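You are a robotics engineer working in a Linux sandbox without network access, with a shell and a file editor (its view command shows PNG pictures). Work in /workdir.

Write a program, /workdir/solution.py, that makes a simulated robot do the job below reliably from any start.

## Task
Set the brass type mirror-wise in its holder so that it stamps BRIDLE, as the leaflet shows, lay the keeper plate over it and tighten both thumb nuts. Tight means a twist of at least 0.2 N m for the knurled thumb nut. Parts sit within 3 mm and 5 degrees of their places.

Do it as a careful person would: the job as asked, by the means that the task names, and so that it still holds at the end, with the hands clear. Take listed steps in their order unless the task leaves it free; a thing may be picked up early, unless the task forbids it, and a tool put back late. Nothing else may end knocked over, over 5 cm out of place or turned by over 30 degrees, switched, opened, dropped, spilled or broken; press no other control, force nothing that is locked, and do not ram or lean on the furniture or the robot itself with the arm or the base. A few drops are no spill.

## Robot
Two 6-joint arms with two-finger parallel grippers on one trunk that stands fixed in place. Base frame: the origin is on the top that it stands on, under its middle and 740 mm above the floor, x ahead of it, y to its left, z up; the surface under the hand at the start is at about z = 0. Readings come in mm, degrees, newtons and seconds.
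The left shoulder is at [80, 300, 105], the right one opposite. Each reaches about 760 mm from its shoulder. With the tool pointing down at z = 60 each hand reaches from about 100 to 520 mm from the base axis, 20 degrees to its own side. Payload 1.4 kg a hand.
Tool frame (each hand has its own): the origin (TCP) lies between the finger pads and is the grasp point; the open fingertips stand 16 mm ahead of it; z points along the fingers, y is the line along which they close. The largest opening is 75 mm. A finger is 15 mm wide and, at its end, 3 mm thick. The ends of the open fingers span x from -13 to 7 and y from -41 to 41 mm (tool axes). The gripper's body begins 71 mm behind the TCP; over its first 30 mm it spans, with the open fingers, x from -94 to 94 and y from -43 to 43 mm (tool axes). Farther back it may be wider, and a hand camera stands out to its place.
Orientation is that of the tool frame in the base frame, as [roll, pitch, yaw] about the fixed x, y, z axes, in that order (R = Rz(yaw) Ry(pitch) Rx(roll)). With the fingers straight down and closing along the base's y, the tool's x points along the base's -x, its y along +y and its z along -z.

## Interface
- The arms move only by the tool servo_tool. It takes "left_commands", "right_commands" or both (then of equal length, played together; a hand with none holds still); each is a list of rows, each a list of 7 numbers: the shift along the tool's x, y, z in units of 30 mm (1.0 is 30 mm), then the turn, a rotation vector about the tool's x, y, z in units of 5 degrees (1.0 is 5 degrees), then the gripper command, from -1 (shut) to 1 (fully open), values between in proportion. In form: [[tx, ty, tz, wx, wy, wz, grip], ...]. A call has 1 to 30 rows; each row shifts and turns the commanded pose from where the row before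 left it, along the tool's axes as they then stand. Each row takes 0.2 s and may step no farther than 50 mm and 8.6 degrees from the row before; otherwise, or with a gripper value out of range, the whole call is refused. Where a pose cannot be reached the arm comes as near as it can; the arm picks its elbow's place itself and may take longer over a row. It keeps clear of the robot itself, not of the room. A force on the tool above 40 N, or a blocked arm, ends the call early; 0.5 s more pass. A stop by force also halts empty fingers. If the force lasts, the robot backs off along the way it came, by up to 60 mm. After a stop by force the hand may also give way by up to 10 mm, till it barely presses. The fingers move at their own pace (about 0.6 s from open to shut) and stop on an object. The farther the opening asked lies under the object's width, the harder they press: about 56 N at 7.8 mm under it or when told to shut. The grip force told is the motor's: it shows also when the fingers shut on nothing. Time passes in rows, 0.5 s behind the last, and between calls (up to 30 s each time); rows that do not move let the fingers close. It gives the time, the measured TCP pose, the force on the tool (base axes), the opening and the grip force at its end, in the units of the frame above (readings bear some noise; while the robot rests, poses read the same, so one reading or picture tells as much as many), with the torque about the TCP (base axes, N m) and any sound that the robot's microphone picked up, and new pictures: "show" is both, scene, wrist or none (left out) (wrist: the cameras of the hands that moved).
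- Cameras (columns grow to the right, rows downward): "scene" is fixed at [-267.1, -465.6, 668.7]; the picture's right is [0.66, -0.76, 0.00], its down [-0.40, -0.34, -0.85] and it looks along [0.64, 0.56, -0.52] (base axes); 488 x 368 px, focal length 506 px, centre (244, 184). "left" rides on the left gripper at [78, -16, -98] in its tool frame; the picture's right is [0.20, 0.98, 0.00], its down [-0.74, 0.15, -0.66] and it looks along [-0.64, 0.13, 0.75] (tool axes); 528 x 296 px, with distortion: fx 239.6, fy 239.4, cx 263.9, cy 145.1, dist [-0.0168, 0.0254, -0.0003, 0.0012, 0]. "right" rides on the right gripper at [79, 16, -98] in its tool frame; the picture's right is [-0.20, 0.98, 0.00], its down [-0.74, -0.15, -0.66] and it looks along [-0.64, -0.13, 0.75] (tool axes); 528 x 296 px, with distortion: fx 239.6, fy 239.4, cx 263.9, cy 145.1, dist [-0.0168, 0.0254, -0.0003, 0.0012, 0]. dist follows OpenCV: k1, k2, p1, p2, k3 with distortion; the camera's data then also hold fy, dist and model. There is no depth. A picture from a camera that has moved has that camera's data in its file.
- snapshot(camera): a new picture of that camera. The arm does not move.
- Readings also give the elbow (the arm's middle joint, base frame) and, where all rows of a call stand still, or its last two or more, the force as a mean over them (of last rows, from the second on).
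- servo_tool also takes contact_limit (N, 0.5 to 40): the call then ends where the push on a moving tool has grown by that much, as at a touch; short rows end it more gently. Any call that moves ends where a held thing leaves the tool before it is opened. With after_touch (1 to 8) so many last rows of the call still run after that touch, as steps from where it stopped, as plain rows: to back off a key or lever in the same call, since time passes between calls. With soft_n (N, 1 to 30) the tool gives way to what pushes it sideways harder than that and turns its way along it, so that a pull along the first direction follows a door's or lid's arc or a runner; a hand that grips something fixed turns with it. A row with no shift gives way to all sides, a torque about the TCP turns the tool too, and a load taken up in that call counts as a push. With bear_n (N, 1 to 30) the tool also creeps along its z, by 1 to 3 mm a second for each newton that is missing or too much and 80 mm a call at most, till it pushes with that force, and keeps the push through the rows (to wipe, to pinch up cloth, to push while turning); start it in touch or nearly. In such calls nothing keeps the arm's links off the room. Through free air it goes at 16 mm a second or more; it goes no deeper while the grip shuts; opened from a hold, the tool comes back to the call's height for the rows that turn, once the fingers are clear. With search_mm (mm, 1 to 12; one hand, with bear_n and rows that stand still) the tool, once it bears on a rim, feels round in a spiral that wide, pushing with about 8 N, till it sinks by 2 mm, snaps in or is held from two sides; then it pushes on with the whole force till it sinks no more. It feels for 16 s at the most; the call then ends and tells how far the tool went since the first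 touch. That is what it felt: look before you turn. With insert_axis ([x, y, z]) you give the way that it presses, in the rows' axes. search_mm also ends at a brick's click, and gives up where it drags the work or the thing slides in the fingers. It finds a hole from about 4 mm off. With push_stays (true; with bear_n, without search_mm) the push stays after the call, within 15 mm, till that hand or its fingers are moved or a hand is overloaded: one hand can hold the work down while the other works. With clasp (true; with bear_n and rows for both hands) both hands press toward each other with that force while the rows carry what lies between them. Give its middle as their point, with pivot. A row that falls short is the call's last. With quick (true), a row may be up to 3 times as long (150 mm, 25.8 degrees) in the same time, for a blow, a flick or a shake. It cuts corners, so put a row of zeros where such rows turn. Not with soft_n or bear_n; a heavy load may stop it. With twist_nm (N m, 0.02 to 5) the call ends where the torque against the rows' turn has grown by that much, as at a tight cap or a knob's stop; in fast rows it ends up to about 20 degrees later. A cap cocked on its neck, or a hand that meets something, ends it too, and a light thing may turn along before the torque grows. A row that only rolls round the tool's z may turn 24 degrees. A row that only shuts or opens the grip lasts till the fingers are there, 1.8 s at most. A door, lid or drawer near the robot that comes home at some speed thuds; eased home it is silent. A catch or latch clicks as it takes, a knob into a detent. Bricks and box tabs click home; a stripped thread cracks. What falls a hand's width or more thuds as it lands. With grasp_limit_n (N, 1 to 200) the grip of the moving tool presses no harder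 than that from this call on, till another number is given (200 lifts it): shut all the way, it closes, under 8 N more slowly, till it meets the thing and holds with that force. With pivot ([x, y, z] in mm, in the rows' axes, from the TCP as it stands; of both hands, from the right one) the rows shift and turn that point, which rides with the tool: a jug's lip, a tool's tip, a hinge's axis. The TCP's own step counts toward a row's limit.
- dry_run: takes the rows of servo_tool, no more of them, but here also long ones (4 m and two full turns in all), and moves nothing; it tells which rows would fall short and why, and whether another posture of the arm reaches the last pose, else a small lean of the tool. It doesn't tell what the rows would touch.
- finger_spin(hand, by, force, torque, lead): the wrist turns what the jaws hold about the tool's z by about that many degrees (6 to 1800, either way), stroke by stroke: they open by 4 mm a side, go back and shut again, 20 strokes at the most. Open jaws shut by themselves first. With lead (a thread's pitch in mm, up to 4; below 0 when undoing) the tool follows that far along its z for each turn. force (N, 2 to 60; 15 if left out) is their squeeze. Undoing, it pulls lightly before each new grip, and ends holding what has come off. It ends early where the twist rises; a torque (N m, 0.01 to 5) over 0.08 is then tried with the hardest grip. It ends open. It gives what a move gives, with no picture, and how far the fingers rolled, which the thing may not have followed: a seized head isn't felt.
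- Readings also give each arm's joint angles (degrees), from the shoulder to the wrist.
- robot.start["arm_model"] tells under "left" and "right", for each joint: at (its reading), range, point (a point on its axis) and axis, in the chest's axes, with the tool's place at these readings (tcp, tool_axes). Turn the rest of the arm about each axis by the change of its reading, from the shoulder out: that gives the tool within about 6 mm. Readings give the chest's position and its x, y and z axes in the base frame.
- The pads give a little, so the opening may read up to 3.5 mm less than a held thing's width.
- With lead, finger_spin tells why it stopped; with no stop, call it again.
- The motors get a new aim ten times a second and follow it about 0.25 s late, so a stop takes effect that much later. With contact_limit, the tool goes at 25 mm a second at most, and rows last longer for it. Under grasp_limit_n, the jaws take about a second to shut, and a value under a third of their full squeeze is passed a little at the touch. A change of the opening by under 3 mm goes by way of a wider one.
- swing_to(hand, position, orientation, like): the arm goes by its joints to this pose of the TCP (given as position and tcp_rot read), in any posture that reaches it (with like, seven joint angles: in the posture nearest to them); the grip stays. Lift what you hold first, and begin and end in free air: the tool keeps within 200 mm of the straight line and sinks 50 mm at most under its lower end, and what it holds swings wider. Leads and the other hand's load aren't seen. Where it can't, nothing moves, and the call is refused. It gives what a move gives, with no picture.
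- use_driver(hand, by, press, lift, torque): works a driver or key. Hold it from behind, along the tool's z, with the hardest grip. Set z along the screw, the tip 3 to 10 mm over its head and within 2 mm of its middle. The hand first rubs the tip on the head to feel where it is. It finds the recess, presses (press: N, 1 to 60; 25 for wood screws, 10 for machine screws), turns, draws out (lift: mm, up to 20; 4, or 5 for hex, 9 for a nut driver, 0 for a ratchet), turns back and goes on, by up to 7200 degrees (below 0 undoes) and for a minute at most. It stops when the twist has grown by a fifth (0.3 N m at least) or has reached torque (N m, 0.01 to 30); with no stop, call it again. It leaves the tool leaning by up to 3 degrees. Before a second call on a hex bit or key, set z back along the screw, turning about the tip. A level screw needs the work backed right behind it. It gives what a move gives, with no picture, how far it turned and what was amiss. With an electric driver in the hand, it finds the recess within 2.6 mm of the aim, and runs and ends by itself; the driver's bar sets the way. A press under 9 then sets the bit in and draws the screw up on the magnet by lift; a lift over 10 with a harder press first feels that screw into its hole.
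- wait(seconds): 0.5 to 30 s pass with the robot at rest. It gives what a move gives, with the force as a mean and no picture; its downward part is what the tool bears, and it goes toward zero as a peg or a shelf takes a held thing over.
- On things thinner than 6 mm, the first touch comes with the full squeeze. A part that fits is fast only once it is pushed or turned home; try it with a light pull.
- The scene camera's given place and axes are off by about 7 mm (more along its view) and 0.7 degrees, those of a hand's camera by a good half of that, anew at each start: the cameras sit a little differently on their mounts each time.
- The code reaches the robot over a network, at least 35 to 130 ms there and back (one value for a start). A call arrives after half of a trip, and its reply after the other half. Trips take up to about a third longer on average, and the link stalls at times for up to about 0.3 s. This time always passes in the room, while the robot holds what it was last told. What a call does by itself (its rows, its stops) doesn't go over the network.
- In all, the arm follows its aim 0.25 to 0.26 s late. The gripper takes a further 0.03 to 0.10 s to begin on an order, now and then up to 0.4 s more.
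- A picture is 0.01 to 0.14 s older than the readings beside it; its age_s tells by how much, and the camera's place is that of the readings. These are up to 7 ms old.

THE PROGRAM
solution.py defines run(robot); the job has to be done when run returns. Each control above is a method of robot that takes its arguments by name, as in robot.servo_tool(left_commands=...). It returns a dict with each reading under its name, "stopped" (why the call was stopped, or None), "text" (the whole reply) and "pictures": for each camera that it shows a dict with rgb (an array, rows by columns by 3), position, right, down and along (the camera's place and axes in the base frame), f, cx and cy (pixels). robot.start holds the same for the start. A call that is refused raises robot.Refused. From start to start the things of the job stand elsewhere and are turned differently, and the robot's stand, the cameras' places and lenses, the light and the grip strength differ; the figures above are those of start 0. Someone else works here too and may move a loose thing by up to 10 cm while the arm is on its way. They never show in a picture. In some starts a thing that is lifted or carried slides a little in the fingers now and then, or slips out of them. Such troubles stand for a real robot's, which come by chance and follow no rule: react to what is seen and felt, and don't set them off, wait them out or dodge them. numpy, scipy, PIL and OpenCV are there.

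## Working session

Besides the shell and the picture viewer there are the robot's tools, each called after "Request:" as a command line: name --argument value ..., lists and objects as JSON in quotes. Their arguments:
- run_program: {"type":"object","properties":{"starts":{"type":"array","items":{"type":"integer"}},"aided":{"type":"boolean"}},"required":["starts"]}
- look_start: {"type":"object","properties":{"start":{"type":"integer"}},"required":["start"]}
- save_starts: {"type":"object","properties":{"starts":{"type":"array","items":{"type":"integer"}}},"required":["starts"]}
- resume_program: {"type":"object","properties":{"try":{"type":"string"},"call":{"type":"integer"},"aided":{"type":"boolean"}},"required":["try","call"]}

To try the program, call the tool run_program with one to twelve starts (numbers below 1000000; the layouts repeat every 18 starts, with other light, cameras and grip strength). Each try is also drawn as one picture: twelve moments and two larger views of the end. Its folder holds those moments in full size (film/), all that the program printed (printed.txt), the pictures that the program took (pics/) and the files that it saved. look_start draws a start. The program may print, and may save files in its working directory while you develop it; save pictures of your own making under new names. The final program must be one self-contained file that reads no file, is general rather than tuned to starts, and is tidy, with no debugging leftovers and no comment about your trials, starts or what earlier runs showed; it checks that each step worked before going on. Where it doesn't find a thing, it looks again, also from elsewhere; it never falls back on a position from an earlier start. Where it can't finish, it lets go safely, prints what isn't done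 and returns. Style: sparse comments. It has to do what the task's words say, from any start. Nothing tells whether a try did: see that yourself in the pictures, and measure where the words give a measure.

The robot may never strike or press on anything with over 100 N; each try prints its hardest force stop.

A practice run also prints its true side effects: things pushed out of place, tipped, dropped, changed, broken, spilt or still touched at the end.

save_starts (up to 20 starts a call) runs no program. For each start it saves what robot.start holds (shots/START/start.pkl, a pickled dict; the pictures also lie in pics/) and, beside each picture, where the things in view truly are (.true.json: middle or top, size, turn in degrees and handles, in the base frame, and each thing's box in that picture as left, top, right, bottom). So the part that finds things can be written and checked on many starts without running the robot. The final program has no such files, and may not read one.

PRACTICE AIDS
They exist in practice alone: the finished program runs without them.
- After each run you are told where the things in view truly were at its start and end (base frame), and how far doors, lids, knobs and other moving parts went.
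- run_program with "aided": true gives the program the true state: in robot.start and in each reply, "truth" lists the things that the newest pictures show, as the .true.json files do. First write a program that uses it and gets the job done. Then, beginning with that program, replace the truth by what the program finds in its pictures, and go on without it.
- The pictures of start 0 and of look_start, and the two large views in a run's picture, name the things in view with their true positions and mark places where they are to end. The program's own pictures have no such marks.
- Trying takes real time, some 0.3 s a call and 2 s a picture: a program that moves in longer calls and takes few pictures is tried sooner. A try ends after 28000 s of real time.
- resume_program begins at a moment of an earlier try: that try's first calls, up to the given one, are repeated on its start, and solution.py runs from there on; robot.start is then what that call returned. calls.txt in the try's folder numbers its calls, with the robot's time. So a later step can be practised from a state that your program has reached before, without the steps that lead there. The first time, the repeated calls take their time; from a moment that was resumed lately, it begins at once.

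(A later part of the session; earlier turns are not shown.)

```bash
cd /workdir; cat src/g_steps.py
```

```text
# ---------------------------------------------------------------- the job

SLOTS = dict(zip(WORD, (51.3, 31.1, 10.9, -9.3, -29.5, -50.6)))
STUDS, TIGHT, STROKE_OPENING = (STUD_SPACING, -STUD_SPACING), 0.4, 42


def headings(start, end):
    return np.linspace(start, end, 2 + int(abs(end - start)) // 8)[1:]


class Job(Handler):
    def on_holder(self, x, z, yaw=0):
        return self.world.get('holder').pose @ flat(x, 0, z, yaw)

    def offset(self, thing, x, z):
        """Where a thing is against a place on the holder: shifts along, across and up, and its tilt."""
        T = inv(self.on_holder(x, z)) @ thing.where()
        return np.r_[T[:3, 3], tilt(T)]

    def at_place(self, thing, x, z, limits):
        return thing in self.world.standing() and (np.abs(self.offset(thing, x, z)) < limits).all()

    def confirm(self, thing, in_order):
        """Makes sure by a picture that a thing is at its place; in doubt, looks again from elsewhere."""
        for looks_left in (2, 1, 0):
            if thing.seen == self.world.pictures and in_order():
                return
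            if looks_left and thing in self.world.things:
                self.world.loosen(thing, (2, 2, 2, 1, 1, 1))
                self.look_at(carry(thing.pose, thing.shape.points), 250 if thing.small else 350)
        raise Setback(f'{thing.title} is not at its place')

    # ---- the type

    def block_places(self, letter):
        return [self.on_holder(SLOTS[letter], POCKET_FLOOR, yaw) for yaw in ((0, 180) if letter == 'I' else (0,))]

    def followers(self, letter):
        """The blocks in the pocket that belong after this one."""
        return [block for later in WORD[WORD.index(letter) + 1:] for block in self.world.all(later)
                if self.at_place(block, 0, POCKET_FLOOR, (58, 8, 4, 10))]

    def seated(self, letter):
        block = self.world.get(letter)
        return (self.at_place(block, SLOTS[letter], POCKET_FLOOR, (3.5, 3, 3, 5))
                and any(abs(heading(inv(place) @ block.pose)) < 8 for place in self.block_places(letter)))

    def check_row(self, letters):
        row = [carry(self.on_holder(SLOTS[letter], POCKET_FLOOR), PLAIN_BLOCK.points) for letter in letters]
        sighting = self.look_at(np.vstack(row), 260)
        for letter in letters:
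            if sighting and not self.world.sure(letter):
                sighting.find_upright(self.on_holder(SLOTS[letter], POCKET_FLOOR), span=6, yaws=(0, 180))

    def set_type(self, letters):
        """Sees to it that these letters stand in the pocket; all but the last should do so already."""
        for _ in range(2):
            if not all(map(self.seated, letters[:-1])):
                self.check_row(letters[:-1])
        for letter in letters:
            if not self.seated(letter):
                self.block(letter)
            if not self.seated(letter):
                for block in reversed(self.followers(letter)):
                    self.move_aside(block)
                self.seat_block(letter)

    def seat_block(self, letter):
        """The foot enters the pocket tilted, slides to the near wall and so drops in; then it closes up the row."""
        arm, place = self.fetch(lambda: self.block(letter), lambda: self.block_places(letter))
        block, slot, last = arm.held, SLOTS[letter], letter == WORD[-1]
        yaw = wrap(heading(place) - heading(self.on_holder(0, 0)))

        def aim(along, across, z, roll, pitch=0):
            R = rot('y', pitch) @ rot('x', roll) @ rot('z', yaw)
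            return self.on_holder(slot, 0) @ pose((along, across, z), R) @ inv(block.pose)

        self.hover(arm, aim(-7, 3, POCKET_FLOOR, 8))
        for attempt in range(3):
            arm.settle(aim(-7, 3, TYPE_TOP + 9, 8), 2.5, 2)
            arm.lower(aim(-7, 3, POCKET_RIM + 9, 8))
            self.look(arm)
            arm.settle(aim(-7, 3, POCKET_RIM + 6, 8), 2, 1.5, 4)
            along = 10 if last else -6
            arm.aim = arm.reading
            arm.press([aim(along, 3, POCKET_RIM + 4, 8), aim(along, 2, POCKET_RIM - 6, 8),
                       aim(along, -15, POCKET_RIM - 6, 7), aim(along / 2, -10, POCKET_FLOOR - 4, 3),
                       aim(0, 0, POCKET_FLOOR - 6, 0)], 4)
            if self.offset(block, slot, POCKET_FLOOR)[2] < 3:
                break
            if attempt and self.work_down(arm, aim, POCKET_FLOOR, 3, .7):
                break
            arm.ease(1)
            self.world.loosen(self.world.get('holder'), resting(1, .3))
        else:
            raise Setback(f'{block.title} did not go into the pocket')
        if last:
            arm.press([aim(-4, 0, POCKET_FLOOR - 3, 0)], 4)
        else:
            arm.press([aim(8, 0, POCKET_FLOOR + 1, 0, -2), aim(17, 2, POCKET_FLOOR + 2, 0, -4),
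                       aim(19, -2, POCKET_FLOOR + 2, 0, -4), aim(11, 0, POCKET_FLOOR - 3, 0, -2)], 4)
        arm.ease()
        along = min(self.offset(block, slot, POCKET_FLOOR)[0], 1)
        self.release(arm, self.on_holder(slot + along, POCKET_FLOOR, yaw), resting(1.5, 1), 8)
        self.world.loosen(self.world.get('holder'), resting(.4, .1))
        self.look(arm)
        self.confirm(block, lambda: self.seated(letter))

    def work_down(self, arm, aim, seat, slack, sway):
        """Presses the held part down to its seat, circling ever wider while it catches; tells whether it got there."""
        def height():
            return self.offset(arm.held, 0, 0)[2]

        arm.aim, reach = arm.reading, 3
        while reach < 8:
            before = height()
            arm.press([aim(0, 0, max(before - 11, seat - 6), 0)])
            if height() < seat + slack:
                return True
            if height() > before - 3:
                depth, phases = height() - 5, np.arange(0, 360, 45) + 100 * reach
                spins = sway * reach * np.sin(np.radians(2 * phases + 70 * reach))
                circle = [aim(*rot('z', phase)[:2, 0] * reach, depth, spin) for phase, spin in zip(phases, spins)]
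                arm.press(circle + [aim(0, 0, depth, 0)], 7)
                reach += 1
        return height() < seat + slack

    # ---- the plate

    def plate_on(self):
        return self.at_place(self.plate(), 0, PLATE_SEAT, (4, 4, 3, 3))

    def lay_plate(self):
        if self.plate_on():
            return
        self.check_row(WORD)
        self.set_type(WORD)
        arm, place = self.fetch(self.plate, lambda: [self.on_holder(0, PLATE_SEAT, yaw) for yaw in (0, 180)])
        plate, yaw = arm.held, heading(place) - heading(self.on_holder(0, 0))

        def aim(along, across, z, spin):
            return self.on_holder(along + .3, z) @ flat(0, across, 0, yaw + spin) @ inv(plate.pose)

        self.hover(arm, aim(0, 0, PLATE_SEAT, 0))
        for _ in range(3):
            arm.settle(aim(0, 0, TYPE_TOP + 5, 0), 1.2, .6)
            self.look(arm)
            arm.settle(aim(0, 0, TYPE_TOP + 1, 0), .7, .35)
            down = self.work_down(arm, aim, PLATE_SEAT, 2.7, .5) or self.offset(plate, 0, PLATE_SEAT)[2] < 7
            self.world.loosen(self.world.get('holder'), resting(.5, .2))
            if down:
                arm.ease()
                self.release(arm, self.on_holder(0, PLATE_SEAT, yaw), np.array([1, 1, 1, 1, .5, .6]))
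                self.look(arm)
                return self.confirm(plate, self.plate_on)
            arm.ease(1)
            arm.move(raised(arm.tool, TYPE_TOP + 16 - self.offset(plate, 0, 0)[2]), 6)
            self.world.loosen(plate, (1, 0, 1, 0, 4, 0))
            self.look(arm)
        raise Setback('the plate did not go down over the type')

    # ---- the nuts

    def nut_on(self, x):
        return next((nut for nut in self.nuts() if self.at_place(nut, x, NUT_SEAT + 2, (4, 4, 6.2, 25))), None)

    def loose_nut(self, x):
        taken = self.nut_on(-x)
        return min((nut for nut in self.nuts() if nut is not taken), key=lambda nut: norm(self.offset(nut, x, 0)[:2]))

    def set_nut(self, x):
        arm, place = self.fetch(lambda: self.loose_nut(x),
                                lambda: [self.on_holder(x, NUT_START, yaw) for yaw in range(0, 360, 15)])
        nut, yaw = arm.held, heading(place) - heading(self.on_holder(0, 0))

        def aim(along, across, z, spin):
            return self.on_holder(x + along, z) @ flat(0, across, 0, yaw + spin) @ inv(nut.pose)

        self.hover(arm, aim(0, 0, NUT_START, 0))
        for slack in (1.8, 2.6, 3.4):
            arm.settle(aim(0, 0, STUD_TOP + 7, 0), 2, 1.5)
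            self.look(arm)
            arm.settle(aim(0, 0, STUD_TOP + 2, 0), .9, 1)
            if self.work_down(arm, aim, NUT_START - 1, slack, 0) and norm(self.offset(nut, x, 0)[:2]) < 3:
                arm.ease()
                self.release(arm, self.on_holder(x, NUT_START), resting(1, .1), 16)
                self.look(arm)
                self.confirm(nut, lambda: self.at_place(nut, x, NUT_START - 1, (3, 3, 3.2, 6)))
                return nut
            arm.ease(1)
            arm.move(raised(arm.tool, 10), 6)
        raise Setback('the nut did not go onto its stud')

    def plan_stroke(self, nut, x):
        """The arm, the grasp and the run of headings that turn a nut on this stud farthest in one go."""
        skip, options = [nut, self.world.get('plate'), self.world.get('holder')], []
        for lean, arm in itertools.product(LEANS, self.arms):
            if options and max(options)[0] > 160:
                break
            grasp = Grasp(0, lean, 26, 4.5)
            free = [arm.can_work(self.on_holder(x, NUT_SEAT, -yaw) @ grasp.pose, STROKE_OPENING, None, skip, 2, 6)
                    for yaw in range(0, 360, 8)]
            for start in np.flatnonzero(np.array(free) & ~np.roll(free, 1)):
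                length = np.argmin(np.roll(free, -start))
                options.append((8 * length - abs(lean), len(options), arm, grasp, -8 * (start + np.arange(length))))
        if not options or len(max(options)[4]) < 4:
            raise Setback('no hand has room to turn the nut')
        return max(options)[2:]

    @staticmethod
    def stroke(arm, aim, first, last):
        """Turns the gripped nut, slowly where the twist rises. Gives the heading reached and whether it is tight."""
        def reached():
            return first - (heading(aim(first)) - heading(arm.tool) + 30) % 360 + 30

        idle, yaw, alarm = max(arm.moment[2], 0), first, .2
        while yaw > last + 4:
            stopped = arm.press(map(aim, headings(yaw, last)), 12, twist_nm=alarm)
            yaw, alarm = reached() if stopped else last, alarm + .05
            for step in range(14):
                twist = arm.moment[2] - idle
                if norm(arm.error(aim(yaw))[:2]) > 7 or abs(arm.opening - 26) > 3:
                    raise Setback('the fingers slid off the nut')
                if twist > TIGHT:
                    return yaw, True
                if yaw < last - 1 or not stopped or step > 3 and twist < .12:
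                    break
                yaw -= 3
                arm.press([aim(yaw)], 12, rest=1)
        return yaw, False

    def fasten(self, x):
        nut = self.nut_on(x) or self.set_nut(x)
        arm, grasp, yaws = self.plan_stroke(nut, x)
        first, last = yaws[[0, -1]]

        def aim(yaw):
            return flat(*nut.pose[:3, 3], heading(self.on_holder(0, 0)) + yaw) @ grasp.pose

        self.use(arm).rise()
        arm.set_opening(STROKE_OPENING, False)
        self.hover(arm, aim(first))
        arm.settle(arm.above(aim(first), None), 2.5, 2)
        if not arm.lower(raised(aim(first), 4)):
            raise Setback('something was in the way of the nut')
        for _ in range(2 + 2800 // (first - last)):
            self.look(arm)
            if nut not in self.world.things or norm(self.offset(nut, x, 0)[:2]) > 4:
                raise Setback('the nut left its stud')
            arm.settle(aim(first), 1.5, 2)
            arm.aim = arm.reading
            if not arm.grasp(grasp.width):
                raise Setback('the nut was not caught on its stud')
            nut.misses = 0
            yaw, tight = self.stroke(arm, aim, first, last)
            nut.pose = raised(nut.pose, -min(PITCH * (first - yaw) / 360, self.offset(nut, x, NUT_SEAT)[2]))
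            arm.set_opening(STROKE_OPENING)
            self.world.loosen(self.world.get('holder'), resting(.3, .1))
            if tight:
                arm.rise()
                self.world.loosen(nut, (0, 0, 3, 0, 0, 0))
                self.look(arm)
                return self.confirm(nut, lambda: self.at_place(nut, x, NUT_SEAT, (3, 3, 3, 6)))
            if arm.press(map(aim, headings(yaw, first)), 12):
                raise Setback('the hand met something beside the nut')
        raise Setback('the nut does not get tight')

    # ---- the whole job

    def clear_hands(self):
        for arm in self.arms:
            if not arm.held and arm.grip < -.99 and arm.opening > 5:
                arm.set_opening(STROKE_OPENING)
            arm.rise()
            if arm.held:
                self.put_down(arm)

    def insist(self, step, *arguments):
        """After a setback the hands are emptied and the holder is looked over, and the step begins anew."""
        self.setbacks = 0
        for attempt in range(12):
            try:
                if attempt:
                    self.clear_hands()
                if attempt and not self.world.fallen:
                    self.setbacks += 1
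                    for holder in self.world.all('holder'):
                        self.look_at(carry(holder.pose, HOLDER.points), 330)
                return step(*arguments)
            except Setback as setback:
                last = setback
                print(f'Setback: {setback}.')
        raise last

    def steps(self):
        yield 'finding the parts', self.survey
        for count, letter in enumerate(WORD, 1):
            yield f'setting the {letter}', self.set_type, WORD[:count]
        yield 'laying the keeper plate', self.lay_plate
        yield 'tightening the right nut', self.fasten, STUDS[0]
        yield 'tightening the left nut', self.fasten, STUDS[1]
        yield 'going over the right nut again', self.fasten, STUDS[0]

    def withdraw(self):
        for action in (self.clear_hands, *(arm.park for arm in self.arms)):
            try:
                action()
            except Setback as setback:
                print(f'While withdrawing: {setback}.')


def run(robot):
    job = Job(robot)
    steps = list(job.steps())
    try:
        while steps:
            job.insist(*steps[0][1:])
            steps.pop(0)
    except Exception as reason:
        print(f'Gave up: {reason}. Not done: {", ".join(step[0] for step in steps)}.')
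    else:
        print(f'The type is set to stamp {WORD}, the keeper plate is on and both nuts are tight.')
    job.withdraw()
```

View /workdir/runs/024_start4084/film.png

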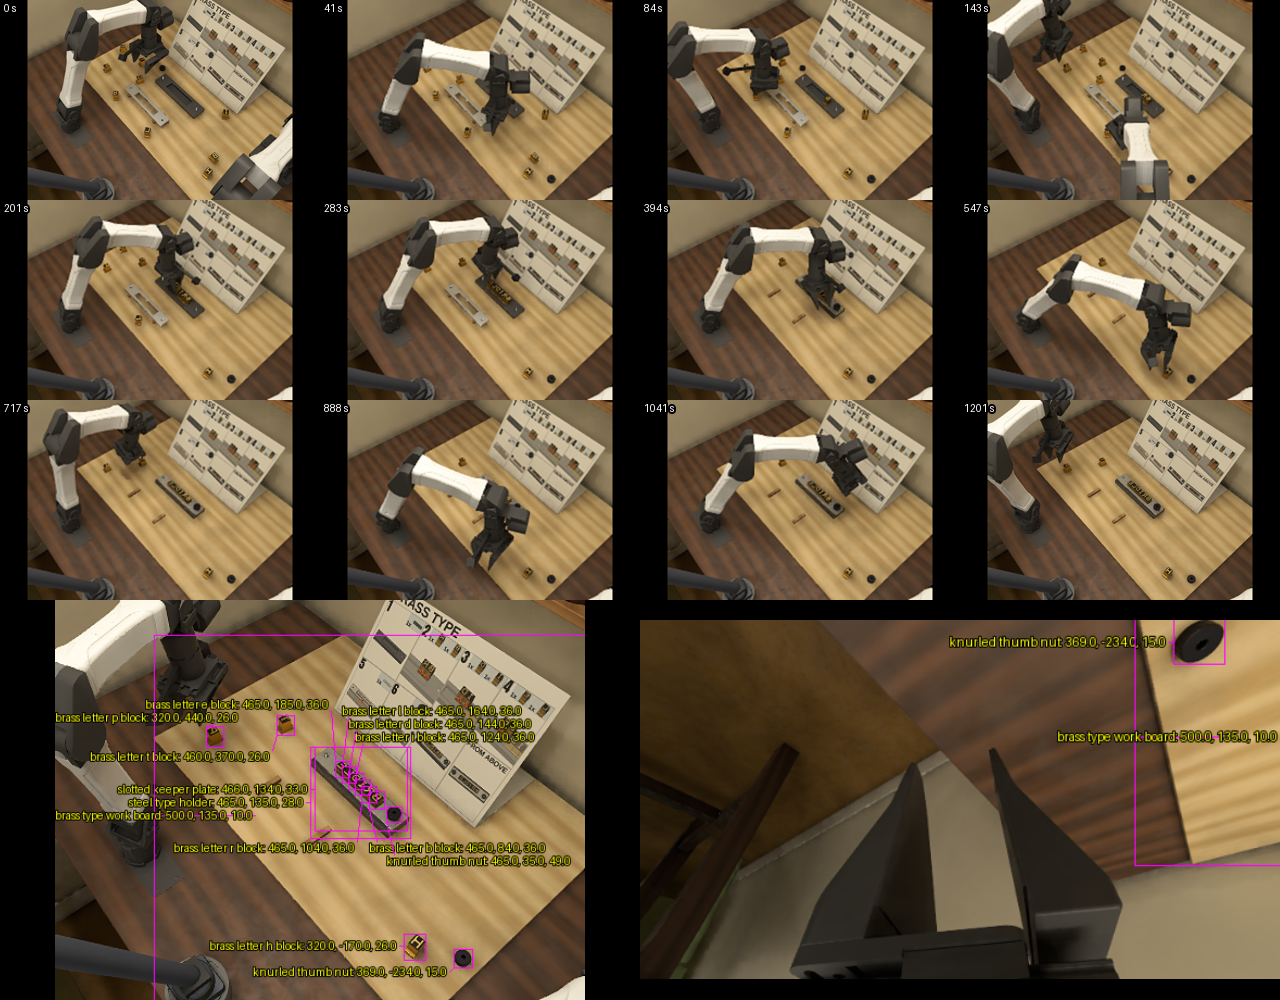

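```bash
cd /workdir; wc -l src/*; cat src/a_*.py src/b_*.py
```

```text
   203 src/a_geom.py
   196 src/b_shapes.py
   345 src/c_vision.py
   434 src/d_world.py
   292 src/e_arm.py
   394 src/f_job.py
   323 src/g_steps.py
  2187 total
"""Sets the brass type mirror-wise in its holder, lays the keeper plate over it and tightens both thumb nuts.

The hand cameras fit models of the parts to their pictures. One Kalman filter keeps the parts' poses together with
each arm's kinematic errors, so the arms calibrate themselves as they work. Lengths are in mm, angles in degrees.
"""
import copy
import functools
import itertools

import cv2
import numpy as np
from scipy.spatial.transform import Rotation

WORD = 'BRIDLE'


class Setback(Exception):
    """A step did not work; the job takes stock and goes on."""


# ---------------------------------------------------------------- geometry

norm = np.linalg.norm
UP, DOWN = np.array([0, 0, 1.]), np.diag([-1., 1., -1.])


def rot(axis, angle):
    c, s = np.cos(np.radians(angle)), np.sin(np.radians(angle))
    i, j = {'x': (1, 2), 'y': (2, 0), 'z': (0, 1)}[axis]
    R = np.eye(3)
    R[i, i], R[i, j], R[j, i], R[j, j] = c, -s, s, c
    return R


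def pose(p=(0, 0, 0), R=np.eye(3)):
    T = np.eye(4)
    T[:3, :3], T[:3, 3] = R, p
    return T


def inv(T):
    return pose(-T[:3, :3].T @ T[:3, 3], T[:3, :3].T)


def carry(T, points):
    return np.asarray(points, float) @ T[:3, :3].T + T[:3, 3]


def turn(vector):
    return cv2.Rodrigues(np.radians(np.asarray(vector, float)))[0]


def turn_of(T):
    return np.degrees(Rotation.from_matrix(T[:3, :3]).as_rotvec())


def twist(d):
    return pose(d[:3], turn(d[3:]))


def twist_of(T):
    return np.r_[T[:3, 3], turn_of(T)]


def adjoint(T):
    R, A = T[:3, :3], np.zeros((6, 6))
    A[:3, :3], A[3:, 3:], A[:3, 3:] = R, R, np.radians(np.cross(T[:3, 3], R.T).T)
    return A


def shifted(T, by):
    return pose(T[:3, 3] + by, T[:3, :3])


def raised(T, dz):
    return shifted(T, (0, 0, dz))


def swung(T, R, centre):
    return pose(centre + R @ (T[:3, 3] - centre), R @ T[:3, :3])


def azimuth(vector):
    return np.degrees(np.arctan2(vector[1], vector[0]))


def heading(T):
    return azimuth(T[:, 0])


def tilt(T):
    return np.degrees(np.arccos(np.clip(T[2, 2], -1, 1)))


def flat(x, y, z, yaw):
    return pose((x, y, z), rot('z', yaw))


def wrap(angle):
    return (angle + 180) % 360 - 180


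def grid(*axes):
    return np.stack(np.meshgrid(*axes, indexing='ij'), -1).reshape(-1, len(axes)).astype(float)


def attitudes(steepest, spins, step=22.5):
    """Rotations spread evenly over all tilts up to the steepest."""
    return [rot('z', way) @ rot('y', angle) @ rot('z', spin)
            for angle in np.arange(0, steepest + 1, step) for spin in spins
            for way in np.linspace(0, 360, max(1, round(360 * np.sin(np.radians(angle)) / step)), endpoint=False)]


def segment_distance(points, a, b):
    along = np.clip((points - a) @ (b - a) / norm(b - a) ** 2, 0, 1)
    return norm(points - a - np.outer(along, b - a), axis=1)


# ---------------------------------------------------------------- arm kinematics

Q_MIN = np.array([-148., -88, 2, -88, 2, -118])
Q_MAX = np.array([173., 118, 175, 88, 178, 118])
Q_HOME = np.array([0., 26, 75, 80, 90, 0])
Q_PARK = np.array([-25., -8, 102, 78, 90, 0])
SHOULDER, UPPER_ARM, FOREARM, WRIST = 20., 264., np.array([245., 0, 60]), np.array([0, 0, -74.])
TOOL_OFFSET = np.array([44., 0, 166.3])


def arm_base(side):
    return np.array([60., 300 * side, 105])


def links(q, side):
    """Elbow point, wrist frame and tool frame; side is 1 for the left arm and -1 for the right."""
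    plane = rot('z', -side * q[0])
    elbow = arm_base(side) + plane @ ((SHOULDER, 0, 0) + rot('y', q[1])[:, 2] * UPPER_ARM)
    pitch = plane @ rot('y', q[1] + q[2] + q[3] - 180)
    wrist = elbow + plane @ rot('y', q[1] + q[2] - 90) @ FOREARM + pitch @ WRIST
    R = pitch @ rot('x', side * (q[4] - 90)) @ rot('z', side * q[5]) @ DOWN
    return elbow, pose(wrist, pitch), pose(wrist + R @ TOOL_OFFSET, R)


def forward(q, side):
    return links(q, side)[2]


def inverse(T, side):
    wrist = T[:3, 3] - T[:3, :3] @ TOOL_OFFSET - arm_base(side)
    M = rot('z', -azimuth(wrist)) @ T[:3, :3] @ DOWN
    pitch, roll, spin = np.degrees([np.arctan2(M[0, 2], M[2, 2]), np.arcsin(np.clip(-M[1, 2], -1, 1)),
                                    np.arctan2(M[1, 0], M[1, 1])])
    tip = np.array([np.hypot(*wrist[:2]) - SHOULDER, 0, wrist[2]]) - rot('y', pitch) @ WRIST
    fore = norm(FOREARM)
    cosine = (tip @ tip - UPPER_ARM ** 2 - fore ** 2) / (2 * UPPER_ARM * fore)
    if abs(cosine) > 1:
        return None
    bend = np.arccos(cosine)
    q2 = np.degrees(np.arctan2(tip[0], tip[2]) - np.arctan2(fore * np.sin(bend), UPPER_ARM + fore * cosine))
    q3 = np.degrees(bend + np.arctan2(FOREARM[2], FOREARM[0]))
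    return np.array([-side * azimuth(wrist), q2, q3, pitch + 180 - q2 - q3, 90 + side * roll, side * spin])


def in_range(q, margin):
    return q is not None and (q > Q_MIN + margin).all() and (q < Q_MAX - margin).all() and q[2] > 26 + margin


ARM_DOUBT = np.r_[1, 1, 1, 3, 3, 3, 5, 5, 5, .5, .5, 1, 1, .7, .7, 3, 3, 5, .35, .35, .35, .6, .6, .6, .2, .2, .2]
MOUNT, PLAY = slice(15, 21), slice(21, 27)


class Calibration:
    """An arm's errors: joint offsets, shift and tilt of its base, sag, the camera's mount, and local play."""

    def __init__(self, side, drawn_mount, errors):
        self.side, self.drawn_mount, self.errors = side, drawn_mount, errors
        home, moved = (forward(Q_HOME + dq, side)[:3, 3] for dq in (0, errors[:6]))
        self.base = swung(pose(errors[6:9] + home - moved), turn((*errors[9:11], 0)), home)
        self.mount, self.play = drawn_mount @ twist(errors[MOUNT]), twist(errors[PLAY])

    def changed(self, by):
        return Calibration(self.side, self.drawn_mount, self.errors + by)

    def offsets(self, q):
        upper, fore, pitch, roll = np.sin(np.radians([q[1], q[1] + q[2] - 14, q[1:4].sum() - 180, q[4] - 90]))
        return self.errors[:6] + np.r_[0, self.errors[11:15] * (upper + fore / 2 - .9, fore - 1, pitch, roll), 0]

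    def tool(self, q):
        return self.base @ forward(q + self.offsets(q), self.side) @ self.play

    def camera(self, q):
        return self.tool(q) @ self.mount

    def joints(self, T, margin=3.0):
        """The joint readings that put the true tool at T, or None."""
        true = inverse(inv(self.base) @ T @ inv(self.play), self.side)
        if not in_range(true, margin - 2):
            return None
        q = true - self.offsets(true - self.errors[:6])
        return q if in_range(q, margin) else None

    def camera_slopes(self, q):
        back = inv(self.camera(q))
        return np.array([twist_of(back @ self.changed(.01 * d).camera(q)) / .01 for d in np.eye(len(self.errors))]).T
# ---------------------------------------------------------------- shapes of the parts

BOARD, BOARD_CENTRE, BOARD_SIZE = 9.0, np.array([0, 35]), np.array([400, 280])
POCKET_FLOOR, POCKET_RIM, PLATE_SEAT, STUD_TOP, TYPE_TOP = 10.0, 19.2, 19.8, 37.0, 44.0
PLATE_REST, PLATE_THICK, STUD_SPACING = 9.5, 8.0, 100.0
NUT_START, NUT_SEAT, PITCH = 34.0, 28.0, 1.0
LEAFLET_LEAN = 62


def line(a, b, step=2.0, trim=1.0):
    """Edge samples: rows of point and direction."""
    a, b = np.array(a, float), np.array(b, float)
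    length = norm(b - a)
    n = max(1, round((length - 2 * trim) / step))
    along = trim + (np.arange(n) + .5) / n * (length - 2 * trim)
    return np.c_[a + np.outer(along / length, b - a), np.tile((b - a) / length, (n, 1))]


def frame(x, y, z, step=2.0, trim=1.0):
    corners = [(x, y, z), (-x, y, z), (-x, -y, z), (x, -y, z)]
    return [line(corners[i - 1], corners[i], step, trim) for i in range(4)]


def posts(x, y, z0, z1, step=2.0):
    return [line((a * x, b * y, z0), (a * x, b * y, z1), step) for a in (1, -1) for b in (1, -1)]


def ring(x, z, radius, n):
    t = np.arange(n) * 2 * np.pi / n
    return np.c_[x + radius * np.cos(t), radius * np.sin(t), np.full(n, z), -np.sin(t), np.cos(t), np.zeros(n)]


def box(x, y, z0, z1, at=0.0):
    return (at - x, -y, z0), (at + x, y, z1)


def walls(outer, inner, z0, z1):
    (X, Y), (x, y) = outer, inner
    return [((x, -Y, z0), (X, Y, z1)), ((-X, -Y, z0), (-x, Y, z1)),
            ((-X, y, z0), (X, Y, z1)), ((-X, -Y, z0), (X, -y, z1))]


class Shape:
    """Edges to look for and boxes that fill the part; cylinders are (x, radius, bottom, top, with rims)."""

    def __init__(self, edges, boxes, cylinders=(), step=10):
        self.edges = np.vstack([np.zeros((0, 6)), *edges])
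        self.boxes, self.cylinders = np.array(boxes, float), cylinders
        self.lo, self.hi = self.boxes[:, 0].min(0), self.boxes[:, 1].max(0)
        self.centre, self.long = (self.lo + self.hi) / 2, self.hi[0] > 100
        self.points = np.vstack([grid(*[np.linspace(a, b, 2 + int((b - a) // step)) for a, b in zip(*corners)])
                                 for corners in self.boxes])

    def outline(self, eye):
        rows = [self.edges]
        for x, radius, z0, z1, rims in self.cylinders:
            away = eye[:2] - (x, 0)
            spread = np.arccos(min(1, radius / (norm(away) + 1e-6)))
            for t in np.arctan2(away[1], away[0]) + np.array([spread, -spread]):
                foot = (x + radius * np.cos(t), radius * np.sin(t))
                rows.append(line((*foot, z0), (*foot, z1)))
            if rims:
                near, far = (z0, z1) if eye[2] > z1 else (z1, z0)
                rim = ring(x, far, radius, 44)
                rim[((rim[:, :2] - (x, 0)) * (eye[:2] - rim[:, :2])).sum(1) > 0, 2] = near
                rows.append(rim)
        rows = np.vstack(rows)
        return rows[~self.hides(rows[:, :3], eye, -0.45)]

    def hides(self, points, eye, grow):
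        ray = eye - points
        ray[np.abs(ray) < 1e-6] = 1e-6
        a = (self.boxes[:, None, 0] - grow - points) / ray
        b = (self.boxes[:, None, 1] + grow - points) / ray
        enter, leave = np.minimum(a, b).max(2), np.maximum(a, b).min(2)
        return ((leave > np.maximum(enter, 0)) & (enter < 1)).any(0)

    def distance(self, points):
        out = np.maximum(self.boxes[:, None, 0] - points, points - self.boxes[:, None, 1])
        return (norm(np.maximum(out, 0), axis=2) + np.minimum(out.max(2), 0)).min(0)


def bow(x, top, bottom, width):
    """A bowl that leaves the stem at top and comes back to it at bottom."""
    t = np.linspace(0, np.pi, 13)
    arc = np.c_[x - width * np.sin(t), (top + bottom) / 2 + (top - bottom) / 2 * np.cos(t)]
    return [(5.8, top), *arc, (5.8, bottom)]


STEM = [(5.8, -7.2), (5.8, 7.2)]
STROKES = {
    'B': [STEM, bow(.5, 7.2, .4, 4.9), bow(-.5, .4, -7.2, 5.1)],
    'R': [STEM, bow(0, 7.2, -.5, 5), [(-.6, -1.2), (-5.5, -7)]],
    'I': [[(0, -7.2), (0, 7.2)], [(-2.9, 7.2), (2.9, 7.2)], [(-2.9, -7.2), (2.9, -7.2)]],
    'D': [STEM, bow(1, 7.2, -7.2, 6.7)],
    'L': [STEM, [(5.8, -7.2), (-5.7, -7.2)]],
    'E': [STEM, [(5.8, 7.2), (-5.7, 7.2)], [(5.8, 0), (-2.8, 0)], [(5.8, -7.2), (-5.7, -7.2)]],
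    'H': [STEM, [(-5.8, -7.2), (-5.8, 7.2)], [(-5.8, 0), (5.8, 0)]],
    'P': [STEM, bow(-.5, 7.2, -1.2, 5.2)],
    'T': [[(0, -7.2), (0, 7.2)], [(-5.8, 7.2), (5.8, 7.2)]],
}
FACE_HEIGHT, FACE_PITCH = 33.7, 0.65
FACE_X, FACE_Y = np.arange(-13, 14) * FACE_PITCH, np.arange(-14, 15) * FACE_PITCH


def draw_letter(strokes):
    """The mirrored letter at 10 pixels a millimetre, centred on pixel 110."""
    image = np.zeros((221, 221), np.uint8)
    for stroke in strokes:
        for a, b in zip(np.array(stroke[:-1], float), np.array(stroke[1:], float)):
            d = (b - a) / norm(b - a) * 1.4
            n, cap = np.array([-d[1], d[0]]), d if norm(b - a) > 3 else d / 3
            corners = np.array([a - cap + n, b + cap + n, b + cap - n, a - cap - n])
            cv2.fillConvexPoly(image, np.round(corners * 10 + 110).astype(np.int32), 1)
    return image


def letter_edges(image):
    rows = []
    for contour in cv2.findContours(image, cv2.RETR_LIST, cv2.CHAIN_APPROX_NONE)[0]:
        p = (contour[:, 0] - 110) / 10
        d = np.roll(p, -6, 0) - np.roll(p, 6, 0)
        keep = np.flatnonzero(norm(d, axis=1) > 1.15)[::20]
        rows += [(*p[i], FACE_HEIGHT, *(d[i] / norm(d[i])), 0) for i in keep]
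    return np.array(rows)


def letter_template(image):
    soft = cv2.GaussianBlur(image.astype(np.float32), (0, 0), 6)
    return soft[np.ix_(np.round(FACE_Y * 10 + 110).astype(int), np.round(FACE_X * 10 + 110).astype(int))]


def block_shape(extra=()):
    x, y, shoulder, neck, face = 9.8, 15.8, 9.7, 10.8, 31.5
    edges = frame(x, y, 0) + frame(x, neck, face) + posts(x, neck, shoulder, face) + posts(x, y, 0, shoulder)
    for s in (1, -1):
        edges += [line((-x, s * y, shoulder), (x, s * y, shoulder))]
        edges += [line((a, s * neck, shoulder), (a, s * y, shoulder)) for a in (x, -x)]
    return Shape(edges + list(extra), [box(10, 16, 0, 9.8), box(10, 11, 0, 31.6), box(7, 8, 0, 33.8)], step=12)


LETTERS = {name: draw_letter(strokes) for name, strokes in STROKES.items()}
TEMPLATES = {name: letter_template(image) for name, image in LETTERS.items()}
BLOCKS = {name: block_shape([letter_edges(image)]) for name, image in LETTERS.items()}
PLAIN_BLOCK = block_shape()
HOLDER = Shape(frame(118, 28.9, POCKET_RIM, 3) + frame(118, 28.9, 0, 4) + posts(118, 28.9, 0, POCKET_RIM)
               + frame(61.5, 16.75, POCKET_RIM, 3) + frame(61.5, 16.75, POCKET_FLOOR, 4),
               [box(118, 29, 0, POCKET_FLOOR)] + walls((118, 29), (61.5, 16.75), 0, POCKET_RIM)
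               + [box(2.1, 2.1, 0, STUD_TOP, x) for x in (STUD_SPACING, -STUD_SPACING)],
               [(x, 2.8, POCKET_RIM + 1, STUD_TOP - 2, False) for x in (STUD_SPACING, -STUD_SPACING)], step=30)
PLATE = Shape(frame(115.75, 22.6, 7.9, 3, 6) + frame(115.75, 22.6, 0, 3, 6) + frame(62.3, 12.7, 7.9, 3)
              + frame(62.3, 12.7, 0, 3) + [ring(x, 7.9, 4.3, 14) for x in (STUD_SPACING, -STUD_SPACING)],
              walls((116, 22.9), (62.3, 12.6), 0, PLATE_THICK), step=20)
RESTS = Shape([edge + (x, 0, 0, 0, 0, 0) for x in (80, -80) for z in (0, 9.8) for edge in frame(6, 30, z, 3)],
              [box(6, 30, 0, 9.8, x) for x in (80, -80)], step=20)
NUT = Shape([ring(0, 11.5, 3.1, 10)], [box(12.3, 4, 0, 11.6), box(4, 12.3, 0, 11.6), box(9.1, 9.1, 0, 11.6)],
            [(0, 13, 0, 11.5, True)], step=30)
LEAFLET = Shape([line((-210, 2, 0), (210, 2, 0), 6)] + [line((x, 2, 0), (x, 200, 0), 6) for x in (210, -210)],
                [((-210, 0, -130), (210, 297, 0))], step=500)
POLE = Shape([], [box(50, 50, 0, 100), box(30, 30, 0, 600)], step=500)
PLINTH = Shape([], [box(40, 100, -105, -35)], step=500)
UNKNOWN = Shape([], [box(20, 20, 0, 44)])

# The hand in the tool frame. A finger's section at each z: its back edge in x and its thickness.
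FINGERTIP = 16.0
FINGER = [(FINGERTIP, -7, 2.6), (8, -14, 4.1), (0, -21, 5.5), (-11, -30, 7.5), (-26, -43, 14), (-42, -62, 20.6),
          (-53, -94, 26), (-66, -94, 26)]


def finger_points(opening, side, sections):
    return np.array([(x, side * (opening / 2 + y), z) for z, back, thick in sections
                     for x in np.linspace(back, 7, 2 + int((7 - back) // (6 if z > -20 else 20))) for y in (0, thick)])


@functools.lru_cache(None)
def hand_points(opening):
    z, back, thick = np.array(FINGER[::-1]).T
    sections = [(h, np.interp(h, z, back), np.interp(h, z, thick)) for h in (*range(16, -21, -4), -30, -42, -53)]
    return np.vstack([finger_points(opening, side, sections) for side in (1, -1)])


def arm_balls(q, side):
    """Balls (centre, radius) round the forearm, the wrist, the hand's body and its camera."""
    elbow, wrist, T = links(q, side)
    hand = [(-44, 0, -130), *grid((-64, -20), (-30, 30), (-85,)), (80, -16 * side, -98), (30, 0, -115)]
    return np.c_[np.r_[np.linspace(elbow, carry(wrist, -WRIST), 5)[:-1] + (0, 0, 20),
                       carry(wrist, [(0, 0, 0), (45, 0, 0), (35, 0, 45), -WRIST]), carry(T, hand)],
                 (55,) * 4 + (44,) * 4 + (42, 33, 33, 33, 33, 28, 25)]


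def finger_shape(opening):
    rows = np.vstack([line((7, 2.63, 16), (7, 7.48, -10.8), 2.5), line((7, 7.48, -10.8), (7, 20.57, -42), 2.5, 3),
                      line((7, 0, 16), (-6.8, 0, 16)), line((-6.8, 0, 16), (-53.2, 2.5, -38), 4, 3),
                      line((7, 0, 16), (7, 2.63, 16), .8, .5)])
    rows[:, 1] += opening / 2
    return Shape([rows, rows * (1, -1, 1, 1, -1, 1)], [box(.1, .1, 0, .1)])
```

```bash
cd /workdir; cat src/c_*.py
```

```text
# ---------------------------------------------------------------- pictures

class Lens:
    def __init__(self, picture):
        self.size = np.array(picture['rgb'].shape[1::-1])
        self.f = np.array([picture['f'], picture.get('fy', picture['f'])])
        self.centre = np.array([picture['cx'], picture['cy']]) - .5
        self.dist = np.array(picture.get('dist', np.zeros(5)), float)

    def project(self, points):
        z = np.maximum(points[..., 2], 1)
        x, y = points[..., 0] / z, points[..., 1] / z
        r = np.minimum(x * x + y * y, 2)
        k1, k2, p1, p2, k3 = self.dist
        gain = 1 + r * (k1 + r * (k2 + r * k3))
        u = x * gain + 2 * p1 * x * y + p2 * (r + 2 * x * x)
        v = y * gain + 2 * p2 * x * y + p1 * (r + 2 * y * y)
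        return np.clip(np.stack([u, v], -1) * self.f + self.centre, -5000, 5000)

    def ray(self, uv):
        K = np.array([[self.f[0], 0, self.centre[0]], [0, self.f[1], self.centre[1]], [0, 0, 1]])
        return np.r_[cv2.undistortPoints(np.array(uv, float).reshape(1, 1, 2), K, self.dist).ravel(), 1]

    def blank(self):
        return np.zeros(self.size[::-1], np.uint8)

    def fill(self, mask, points):
        hull = cv2.convexHull(np.round(self.project(points)).astype(np.int32))
        return cv2.fillConvexPoly(mask, hull, 1)

    def silhouette(self, shape, M):
        mask = self.blank()
        for lo, hi in shape.boxes:
            points = carry(M, grid(*np.linspace(lo, hi, 2 + int(max(hi - lo) // 30)).T))
            points = points[points[:, 2] > .4 * norm(points, axis=1)]
            if len(points):
                self.fill(mask, points)
        return mask

    def hand_mask(self, mount, opening, margin):
        mask, to_camera = self.blank(), inv(mount)
        for side, sections in itertools.product((1, -1), (FINGER[:4], FINGER[3:])):
            self.fill(mask, carry(to_camera, finger_points(opening, side, sections)))
        self.fill(mask, carry(to_camera, grid((-94, 8), (-45, 45), (-69, -85))))
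        self.fill(mask, carry(to_camera, grid((-94, -50), (-55, 55), (-62, -85))))
        return grown(mask, margin)

    def sees(self, points, mask, border=2):
        uv = self.project(points)
        inside = (points[..., 2] > 30) & (uv > border).all(-1) & (uv < self.size - 1 - border).all(-1)
        i = np.clip(np.round(uv), 0, self.size - 1).astype(int)
        return inside & (mask[i[..., 1], i[..., 0]] == 0)


def grown(mask, pixels):
    return cv2.dilate(mask, cv2.getStructuringElement(cv2.MORPH_ELLIPSE, (2 * pixels + 1,) * 2))


def sample(image, uv):
    uv = uv.astype(np.float32)
    return cv2.remap(image, uv[..., 0], uv[..., 1], cv2.INTER_LINEAR, borderMode=cv2.BORDER_REPLICATE)


def sharpened(rgb):
    """Undoes a camera's blur, which shows in how little more smoothing flattens the strongest edges."""
    grey = rgb.mean(2)
    fine, coarse = (cv2.dilate(np.hypot(cv2.Sobel(image, -1, 1, 0), cv2.Sobel(image, -1, 0, 1)), np.ones((3, 3))) + 1e-3
                    for image in (grey, cv2.GaussianBlur(grey, (0, 0), 1.5)))
    ratio = np.median((fine / coarse)[coarse >= np.percentile(coarse, 98)])
    excess, sharp = 1.5 ** 2 / max(ratio ** 2 - 1, 1.2) - .7 ** 2, rgb
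    for _ in range(4 if excess > .1 else 0):
        blurred = cv2.GaussianBlur(sharp, (0, 0), np.sqrt(excess))
        sharp = sharp * cv2.GaussianBlur((rgb + 4) / (blurred + 4), (0, 0), np.sqrt(excess))
    return sharp


class View(Lens):
    """One picture, with its pixels sorted by colour against that of the board's wood."""

    def __init__(self, picture):
        super().__init__(picture)
        rgb = picture['rgb'].astype(np.float32)
        sharp = sharpened(rgb)
        self.image, self.light = np.sqrt(sharp / 255 + .01), sharp[..., :2].mean(2)
        red, green, blue = np.moveaxis(cv2.GaussianBlur(rgb, (0, 0), .8) + 8, 2, 0)
        warmth, yellow = np.log(red / blue), np.log(green / blue)
        wood = (warmth > .3) & (warmth < 1) & (yellow > .6 * warmth)
        if wood.sum() < 2000:
            wood = green >= np.median(green)
        wood &= green >= np.percentile(green[wood], 50)
        warmth, yellow = warmth - np.median(warmth[wood]), yellow - np.median(yellow[wood])
        self.shade = green / np.median(green[wood])
        self.grey = warmth < -.2
        self.brass = (yellow > .27) & (warmth > .3) | (self.shade > 1.4) & (yellow > -.05)
        self.wood = (np.abs(warmth - .03) < .2) & (yellow > -.12) & (self.shade > .45)
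        self.mask = self.blank()
        self.tensors = {}

    def tensor(self, blur):
        if blur not in self.tensors:
            soft = cv2.GaussianBlur(self.image, (0, 0), .6)
            gx, gy = cv2.Sobel(soft, -1, 1, 0) / 8, cv2.Sobel(soft, -1, 0, 1) / 8
            t = np.dstack([(gx * gx).sum(2), (gx * gy).sum(2), (gy * gy).sum(2)])
            t /= (t[..., :1] + t[..., 2:] + .025 ** 2)
            self.tensors[blur] = cv2.GaussianBlur(t, (0, 0), blur)
        return self.tensors[blur]

    def agreement(self, uv, normal, blur):
        """How well the picture's edges run with each set of samples."""
        t, (nx, ny) = sample(self.tensor(blur), uv), normal.T
        return ((t[..., 0] - t[..., 2]) * (nx * nx - ny * ny) + 4 * t[..., 1] * nx * ny).mean(1)

    def edge_offsets(self, uv, normal, reach):
        """Distance along each normal to the likeliest edge, and how clear that edge is."""
        s = np.arange(-reach - 1, reach + 1.01, .25)
        tangent = normal[:, ::-1] * (1, -1)
        across = uv[:, None] + s[:, None] * normal[:, None]
        profile = sum(sample(self.image, across + k * tangent[:, None]) for k in (-1, 0, 1)) / 3
        slope, s = norm(profile[:, 6:] - profile[:, :-6], axis=2), s[4:-4]
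        peak = (slope[:, 1:-1] >= slope[:, :-2]) & (slope[:, 1:-1] > slope[:, 2:])
        score = peak * np.minimum(slope[:, 1:-1], .25) * np.exp(-.5 * (s / (.6 * reach)) ** 2)
        best, rows = score.argmax(1), np.arange(len(uv))
        a, b, c = (slope[rows, best + k] for k in range(3))
        fraction = np.clip(.5 * (a - c) / np.minimum(a - 2 * b + c, -1e-9), -1, 1)
        return s[best] + .25 * fraction, np.clip((b - .03) / .1, 0, 1) * (score.max(1) > 0)

    def face(self, M, xs=FACE_X, ys=FACE_Y):
        """A block's lettered face seen square on, and which of it is in sight."""
        x, y = np.meshgrid(xs, ys)
        points = carry(M, np.dstack([x, y, np.full_like(x, FACE_HEIGHT)]))
        return sample(self.light, self.project(points)), self.sees(points, self.mask)


class Fit:
    """Fits a shape's edges to a picture. M takes the shape to the camera; cov is M's prior, in the shape's frame."""

    def __init__(self, view, shape, M, cov, blockers=()):
        self.view, self.shape, self.prior, self.blockers = view, shape, M, blockers
        self.cov = cov + 1e-6 * np.eye(6)
        self.M, self.support, self.ends, self.count = M, 0.0, 0.0, 0

    def edges(self, M):
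        """Visible samples: pixel, normal, and pixel motion for each freedom of the pose."""
        rows = self.shape.outline(inv(M)[:3, 3])
        points = carry(M, rows[:, :3])
        keep = self.view.sees(points, self.view.mask)
        for shape, N in self.blockers:
            if keep.any():
                back = inv(N)
                keep[keep] = ~shape.hides(carry(back, points[keep]), back[:3, 3], .8)
        rows, points = rows[keep], points[keep]
        uv = self.view.project(points)
        tangent = self.view.project(points + .5 * rows[:, 3:] @ M[:3, :3].T) - uv
        length = norm(tangent, axis=1)
        normal = tangent[:, ::-1] * (-1, 1) / (length[:, None] + 1e-9)
        slope = np.zeros((len(uv), 2, 3))
        slope[:, 0, 0] = slope[:, 1, 1] = 1
        slope[:, :, 2] = -points[:, :2] / points[:, 2:]
        slope = slope * (self.view.f[0] / points[:, 2])[:, None, None] @ M[:3, :3]
        motion = np.concatenate([slope, np.radians(np.cross(rows[:, None, :3], slope))], 2)
        keep = length * points[:, 2] / self.view.f[0] > .12
        return uv[keep], normal[keep], motion[keep]

    def search(self, M, cov, seed):
        """Cross-entropy search for the pose whose edges best match the picture's."""
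        rng = np.random.default_rng(seed)
        for _ in range(7):
            uv, normal, motion = self.edges(M)
            if len(uv) < 12:
                break
            some = rng.permutation(len(uv))[:160]
            uv, normal, motion = uv[some], normal[some], motion[some]
            draws = rng.standard_normal((1200, 6)) @ np.linalg.cholesky(cov + 1e-6 * np.eye(6)).T
            moved = np.einsum('nij,hj->hni', motion, draws)
            spread = (moved * normal).sum(2).std()
            if spread < 1.0:
                break
            score = self.view.agreement(uv + moved, normal, 3.0 if spread > 7 else 1.6 if spread > 3 else .8)
            best = draws[np.argsort(-score)[:14]]
            mean = np.average(best, 0, 1 / np.arange(1, 15))
            M, cov = M @ twist(mean), .7 * np.cov((best - mean).T) + .06 * cov
        return M

    def refine(self, M, reaches=(4, 3, 2, 2, 1.5, 1.5)):
        stiffness = np.linalg.inv(self.cov)
        self.support = self.count = 0
        for reach in reaches:
            uv, normal, motion = self.edges(M)
            if len(uv) < 12:
                self.support = self.count = 0
                return self
            offset, clear = self.view.edge_offsets(uv, normal, reach)
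            J, away, step = np.einsum('ni,nij->nj', normal, motion), twist_of(inv(self.prior) @ M), np.zeros(6)
            for _ in range(3):
                weight = clear / (1 + ((offset - J @ step) / (reach / 3)) ** 2)
                step = np.linalg.solve(J.T @ (J * weight[:, None]) + stiffness,
                                       J.T @ (weight * offset) - stiffness @ away)
            M, miss = M @ twist(step), offset - J @ step
            matched, crosswise = np.minimum(1, 2 * clear) * np.exp(-(miss / .9) ** 2), np.abs(J[:, 0]) > .1
            self.M, self.count = M, len(uv)
            self.support, self.ends = matched.mean(), matched[crosswise].sum() / (crosswise.sum() + 8)
            Q, self.A = np.linalg.qr(J * np.sqrt(weight)[:, None])
            self.b = Q.T @ (np.sqrt(weight) * miss)
        away = twist_of(inv(self.prior) @ M)
        self.surprise = away @ stiffness @ away
        return self

    def slid(self):
        """The pose, slid along the shape's length, at which its crosswise edges match best."""
        def score(M):
            uv, normal, motion = self.edges(M)
            crosswise = np.abs((normal * motion[..., 0]).sum(1)) > .1
            n = crosswise.sum()
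            return self.view.agreement(uv[None, crosswise], normal[crosswise], 1.6)[0] * n / (n + 20) if n else 0

        return max((self.M @ pose((shift, 0, 0)) for shift in range(-100, 101, 2)), key=score)

    def best(self, tries=2):
        """Refines from the prior and, unless that fits well, from searches round it; keeps the best outcome."""
        outcomes = []
        for seed in range(tries + 1):
            start = self.search(self.prior, self.cov, seed) if seed else self.prior
            if (seed == 0 or start is not self.prior) and self.refine(start).count:
                outcomes.append((self.support - .003 * min(self.surprise, 30), dict(vars(self))))
                if self.support > .85:
                    break
        if outcomes:
            vars(self).update(max(outcomes, key=lambda outcome: outcome[0])[1])
        if self.shape.long and self.support > .3 and self.ends < .4:
            other = copy.copy(self).refine(self.slid())
            if other.support > self.support + .03 and other.ends > max(.42, self.ends + .2):
                return other
        return self


class Stereo(Fit):
    """Fits a shape to two pictures at once, stacked into one. Poses are in the base frame."""

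    def __init__(self, views, cameras, shape, blockers, doubt):
        stack = copy.copy(views[0])
        stack.image, stack.tensors = np.vstack([view.image for view in views]), {}
        super().__init__(stack, shape, np.eye(4), np.diag(np.square(doubt)))
        self.eyes = [(back, Fit(view, shape, back, self.cov, [(other, back @ where) for other, where in blockers]))
                     for view, back in zip(views, map(inv, cameras))]

    def edges(self, M):
        upper, lower = (eye.edges(back @ M) for back, eye in self.eyes)
        lower[0][:, 1] += self.view.size[1]
        return [np.concatenate(both) for both in zip(upper, lower)]

    def scan(self, centres, R):
        """The best of these centres for one attitude: (score, pose)."""
        middle, score = centres.mean(0), 0
        for back, eye in self.eyes:
            M, project = back @ pose(middle - R @ self.shape.centre, R), eye.view.project
            rows = self.shape.outline(inv(M)[:3, 3])
            rows = rows[::1 + len(rows) // 70]
            points = carry(M, rows[:, :3])
            tangent = project(points + rows[:, 3:] @ M[:3, :3].T) - project(points)
            normal = tangent[:, ::-1] * (-1, 1) / (norm(tangent, axis=1)[:, None] + 1e-9)
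            shifts = (centres - middle)[:, None] @ back[:3, :3].T
            score = score + eye.view.agreement(project(points + shifts), normal, 1.6)
        return score.max(), pose(centres[score.argmax()] - R @ self.shape.centre, R)

    def candidates(self, centres, turns):
        for _, self.prior in sorted((self.scan(centres, R) for R in turns), key=lambda option: -option[0])[:16]:
            fit = self.best(1)
            if fit.count > 60:
                yield fit.support, fit.M


def read_letter(view, M):
    """Match of each letter with a block's face, upright and upside down; empty if too little of it is in sight."""
    face, seen = view.face(M)
    if seen.mean() < .55 or inv(M)[2, 3] - FACE_HEIGHT < .5 * norm(M[:3, 3]):
        return {}
    face = face[seen] - face[seen].mean()
    scores = {}
    for name, template in TEMPLATES.items():
        for spin, t in ((0, template), (180, template[::-1, ::-1])):
            t = t[seen] - t[seen].mean()
            scores[name, spin] = face @ t / (norm(face) * norm(t) + 1e-6)
    return scores


def best_rival(scores, letter):
    return max(score for (other, _), score in scores.items() if other != letter)


def find_letter(view, M, span=20, yaws=range(0, 360, 10)):
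    """Searches the plane round an upright block's pose for lettered faces: (score, letter, pose), best first."""
    half = round(span / FACE_PITCH)
    xs, ys = np.arange(-13 - half, 14 + half) * FACE_PITCH, np.arange(-14 - half, 15 + half) * FACE_PITCH
    best = {}
    for yaw in yaws:
        N = M @ pose(R=rot('z', yaw))
        face, seen = view.face(N, xs, ys)
        window = np.ones_like(TEMPLATES['B'])
        whole = cv2.matchTemplate(seen.astype(np.float32), window, cv2.TM_CCORR) > .93 * window.size
        for name, template in TEMPLATES.items():
            match = cv2.matchTemplate(face, template, cv2.TM_CCOEFF_NORMED) * whole
            _, score, _, (i, j) = cv2.minMaxLoc(match)
            if score > best.get(name, (0,))[0]:
                best[name] = score, name, N @ pose(((i - half) * FACE_PITCH, (j - half) * FACE_PITCH, 0))
    return sorted(best.values(), key=lambda found: -found[0])


def brass_match(view, M, brass):
    """How well a block's brass sides cover the brass that is seen about it."""
    body, face = view.silhouette(PLAIN_BLOCK, M), view.blank()
    if inv(M)[2, 3] > FACE_HEIGHT:
        view.fill(face, carry(M, grid((-10, 10), (-11, 11), (32,))))
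    near = grown(body, 6) > (face | view.mask)
    return (near & brass & (body > 0)).sum() / max(1, (near & (brass | (body > 0))).sum())


def find_slab(view, camera, mask, height, inside, outside, yaws, cell=2.5):
    """Searches a level plane for grey patches inside and none outside, each (x0, x1, y0, y1): (score, pose)."""
    xs, ys = np.arange(60, 720, cell), np.arange(-420, 640, cell)
    x, y = np.meshgrid(xs, ys)
    points = carry(inv(camera), np.dstack([x, y, np.full_like(x, height)]))
    seen = view.sees(points, mask) & (points[..., 2] < 520)
    vote = (2 * sample(view.grey.astype(np.float32), view.project(points)) - 1) * seen
    half = int(np.abs(outside).max() * 1.1 / cell)
    offsets = np.dstack(np.meshgrid(*[np.arange(-half, half + 1) * cell] * 2))
    best = 0.0, None
    for yaw in yaws:
        u, v = np.moveaxis(offsets @ rot('z', yaw)[:2, :2], 2, 0)
        kernel = np.zeros(u.shape, np.float32)
        for sign, patches in ((1, inside), (-1, outside)):
            for x0, x1, y0, y1 in patches:
                patch = (u >= x0) & (u <= x1) & (v >= y0) & (v <= y1)
                kernel += sign * patch / (2 * patch.sum() * len(patches))
        match = cv2.filter2D(vote.astype(np.float32), -1, kernel, borderType=cv2.BORDER_CONSTANT)
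        _, score, _, (i, j) = cv2.minMaxLoc(match)
        if score > best[0]:
            best = score, flat(xs[i], ys[j], height, yaw)
    return best


def blobs(mask, least):
    n, labels, stats, centres = cv2.connectedComponentsWithStats(mask.astype(np.uint8))
    found = [(labels == i, stats[i, cv2.CC_STAT_AREA], centres[i]) for i in range(1, n)
             if stats[i, cv2.CC_STAT_AREA] >= least]
    return sorted(found, key=lambda blob: -blob[1])
```

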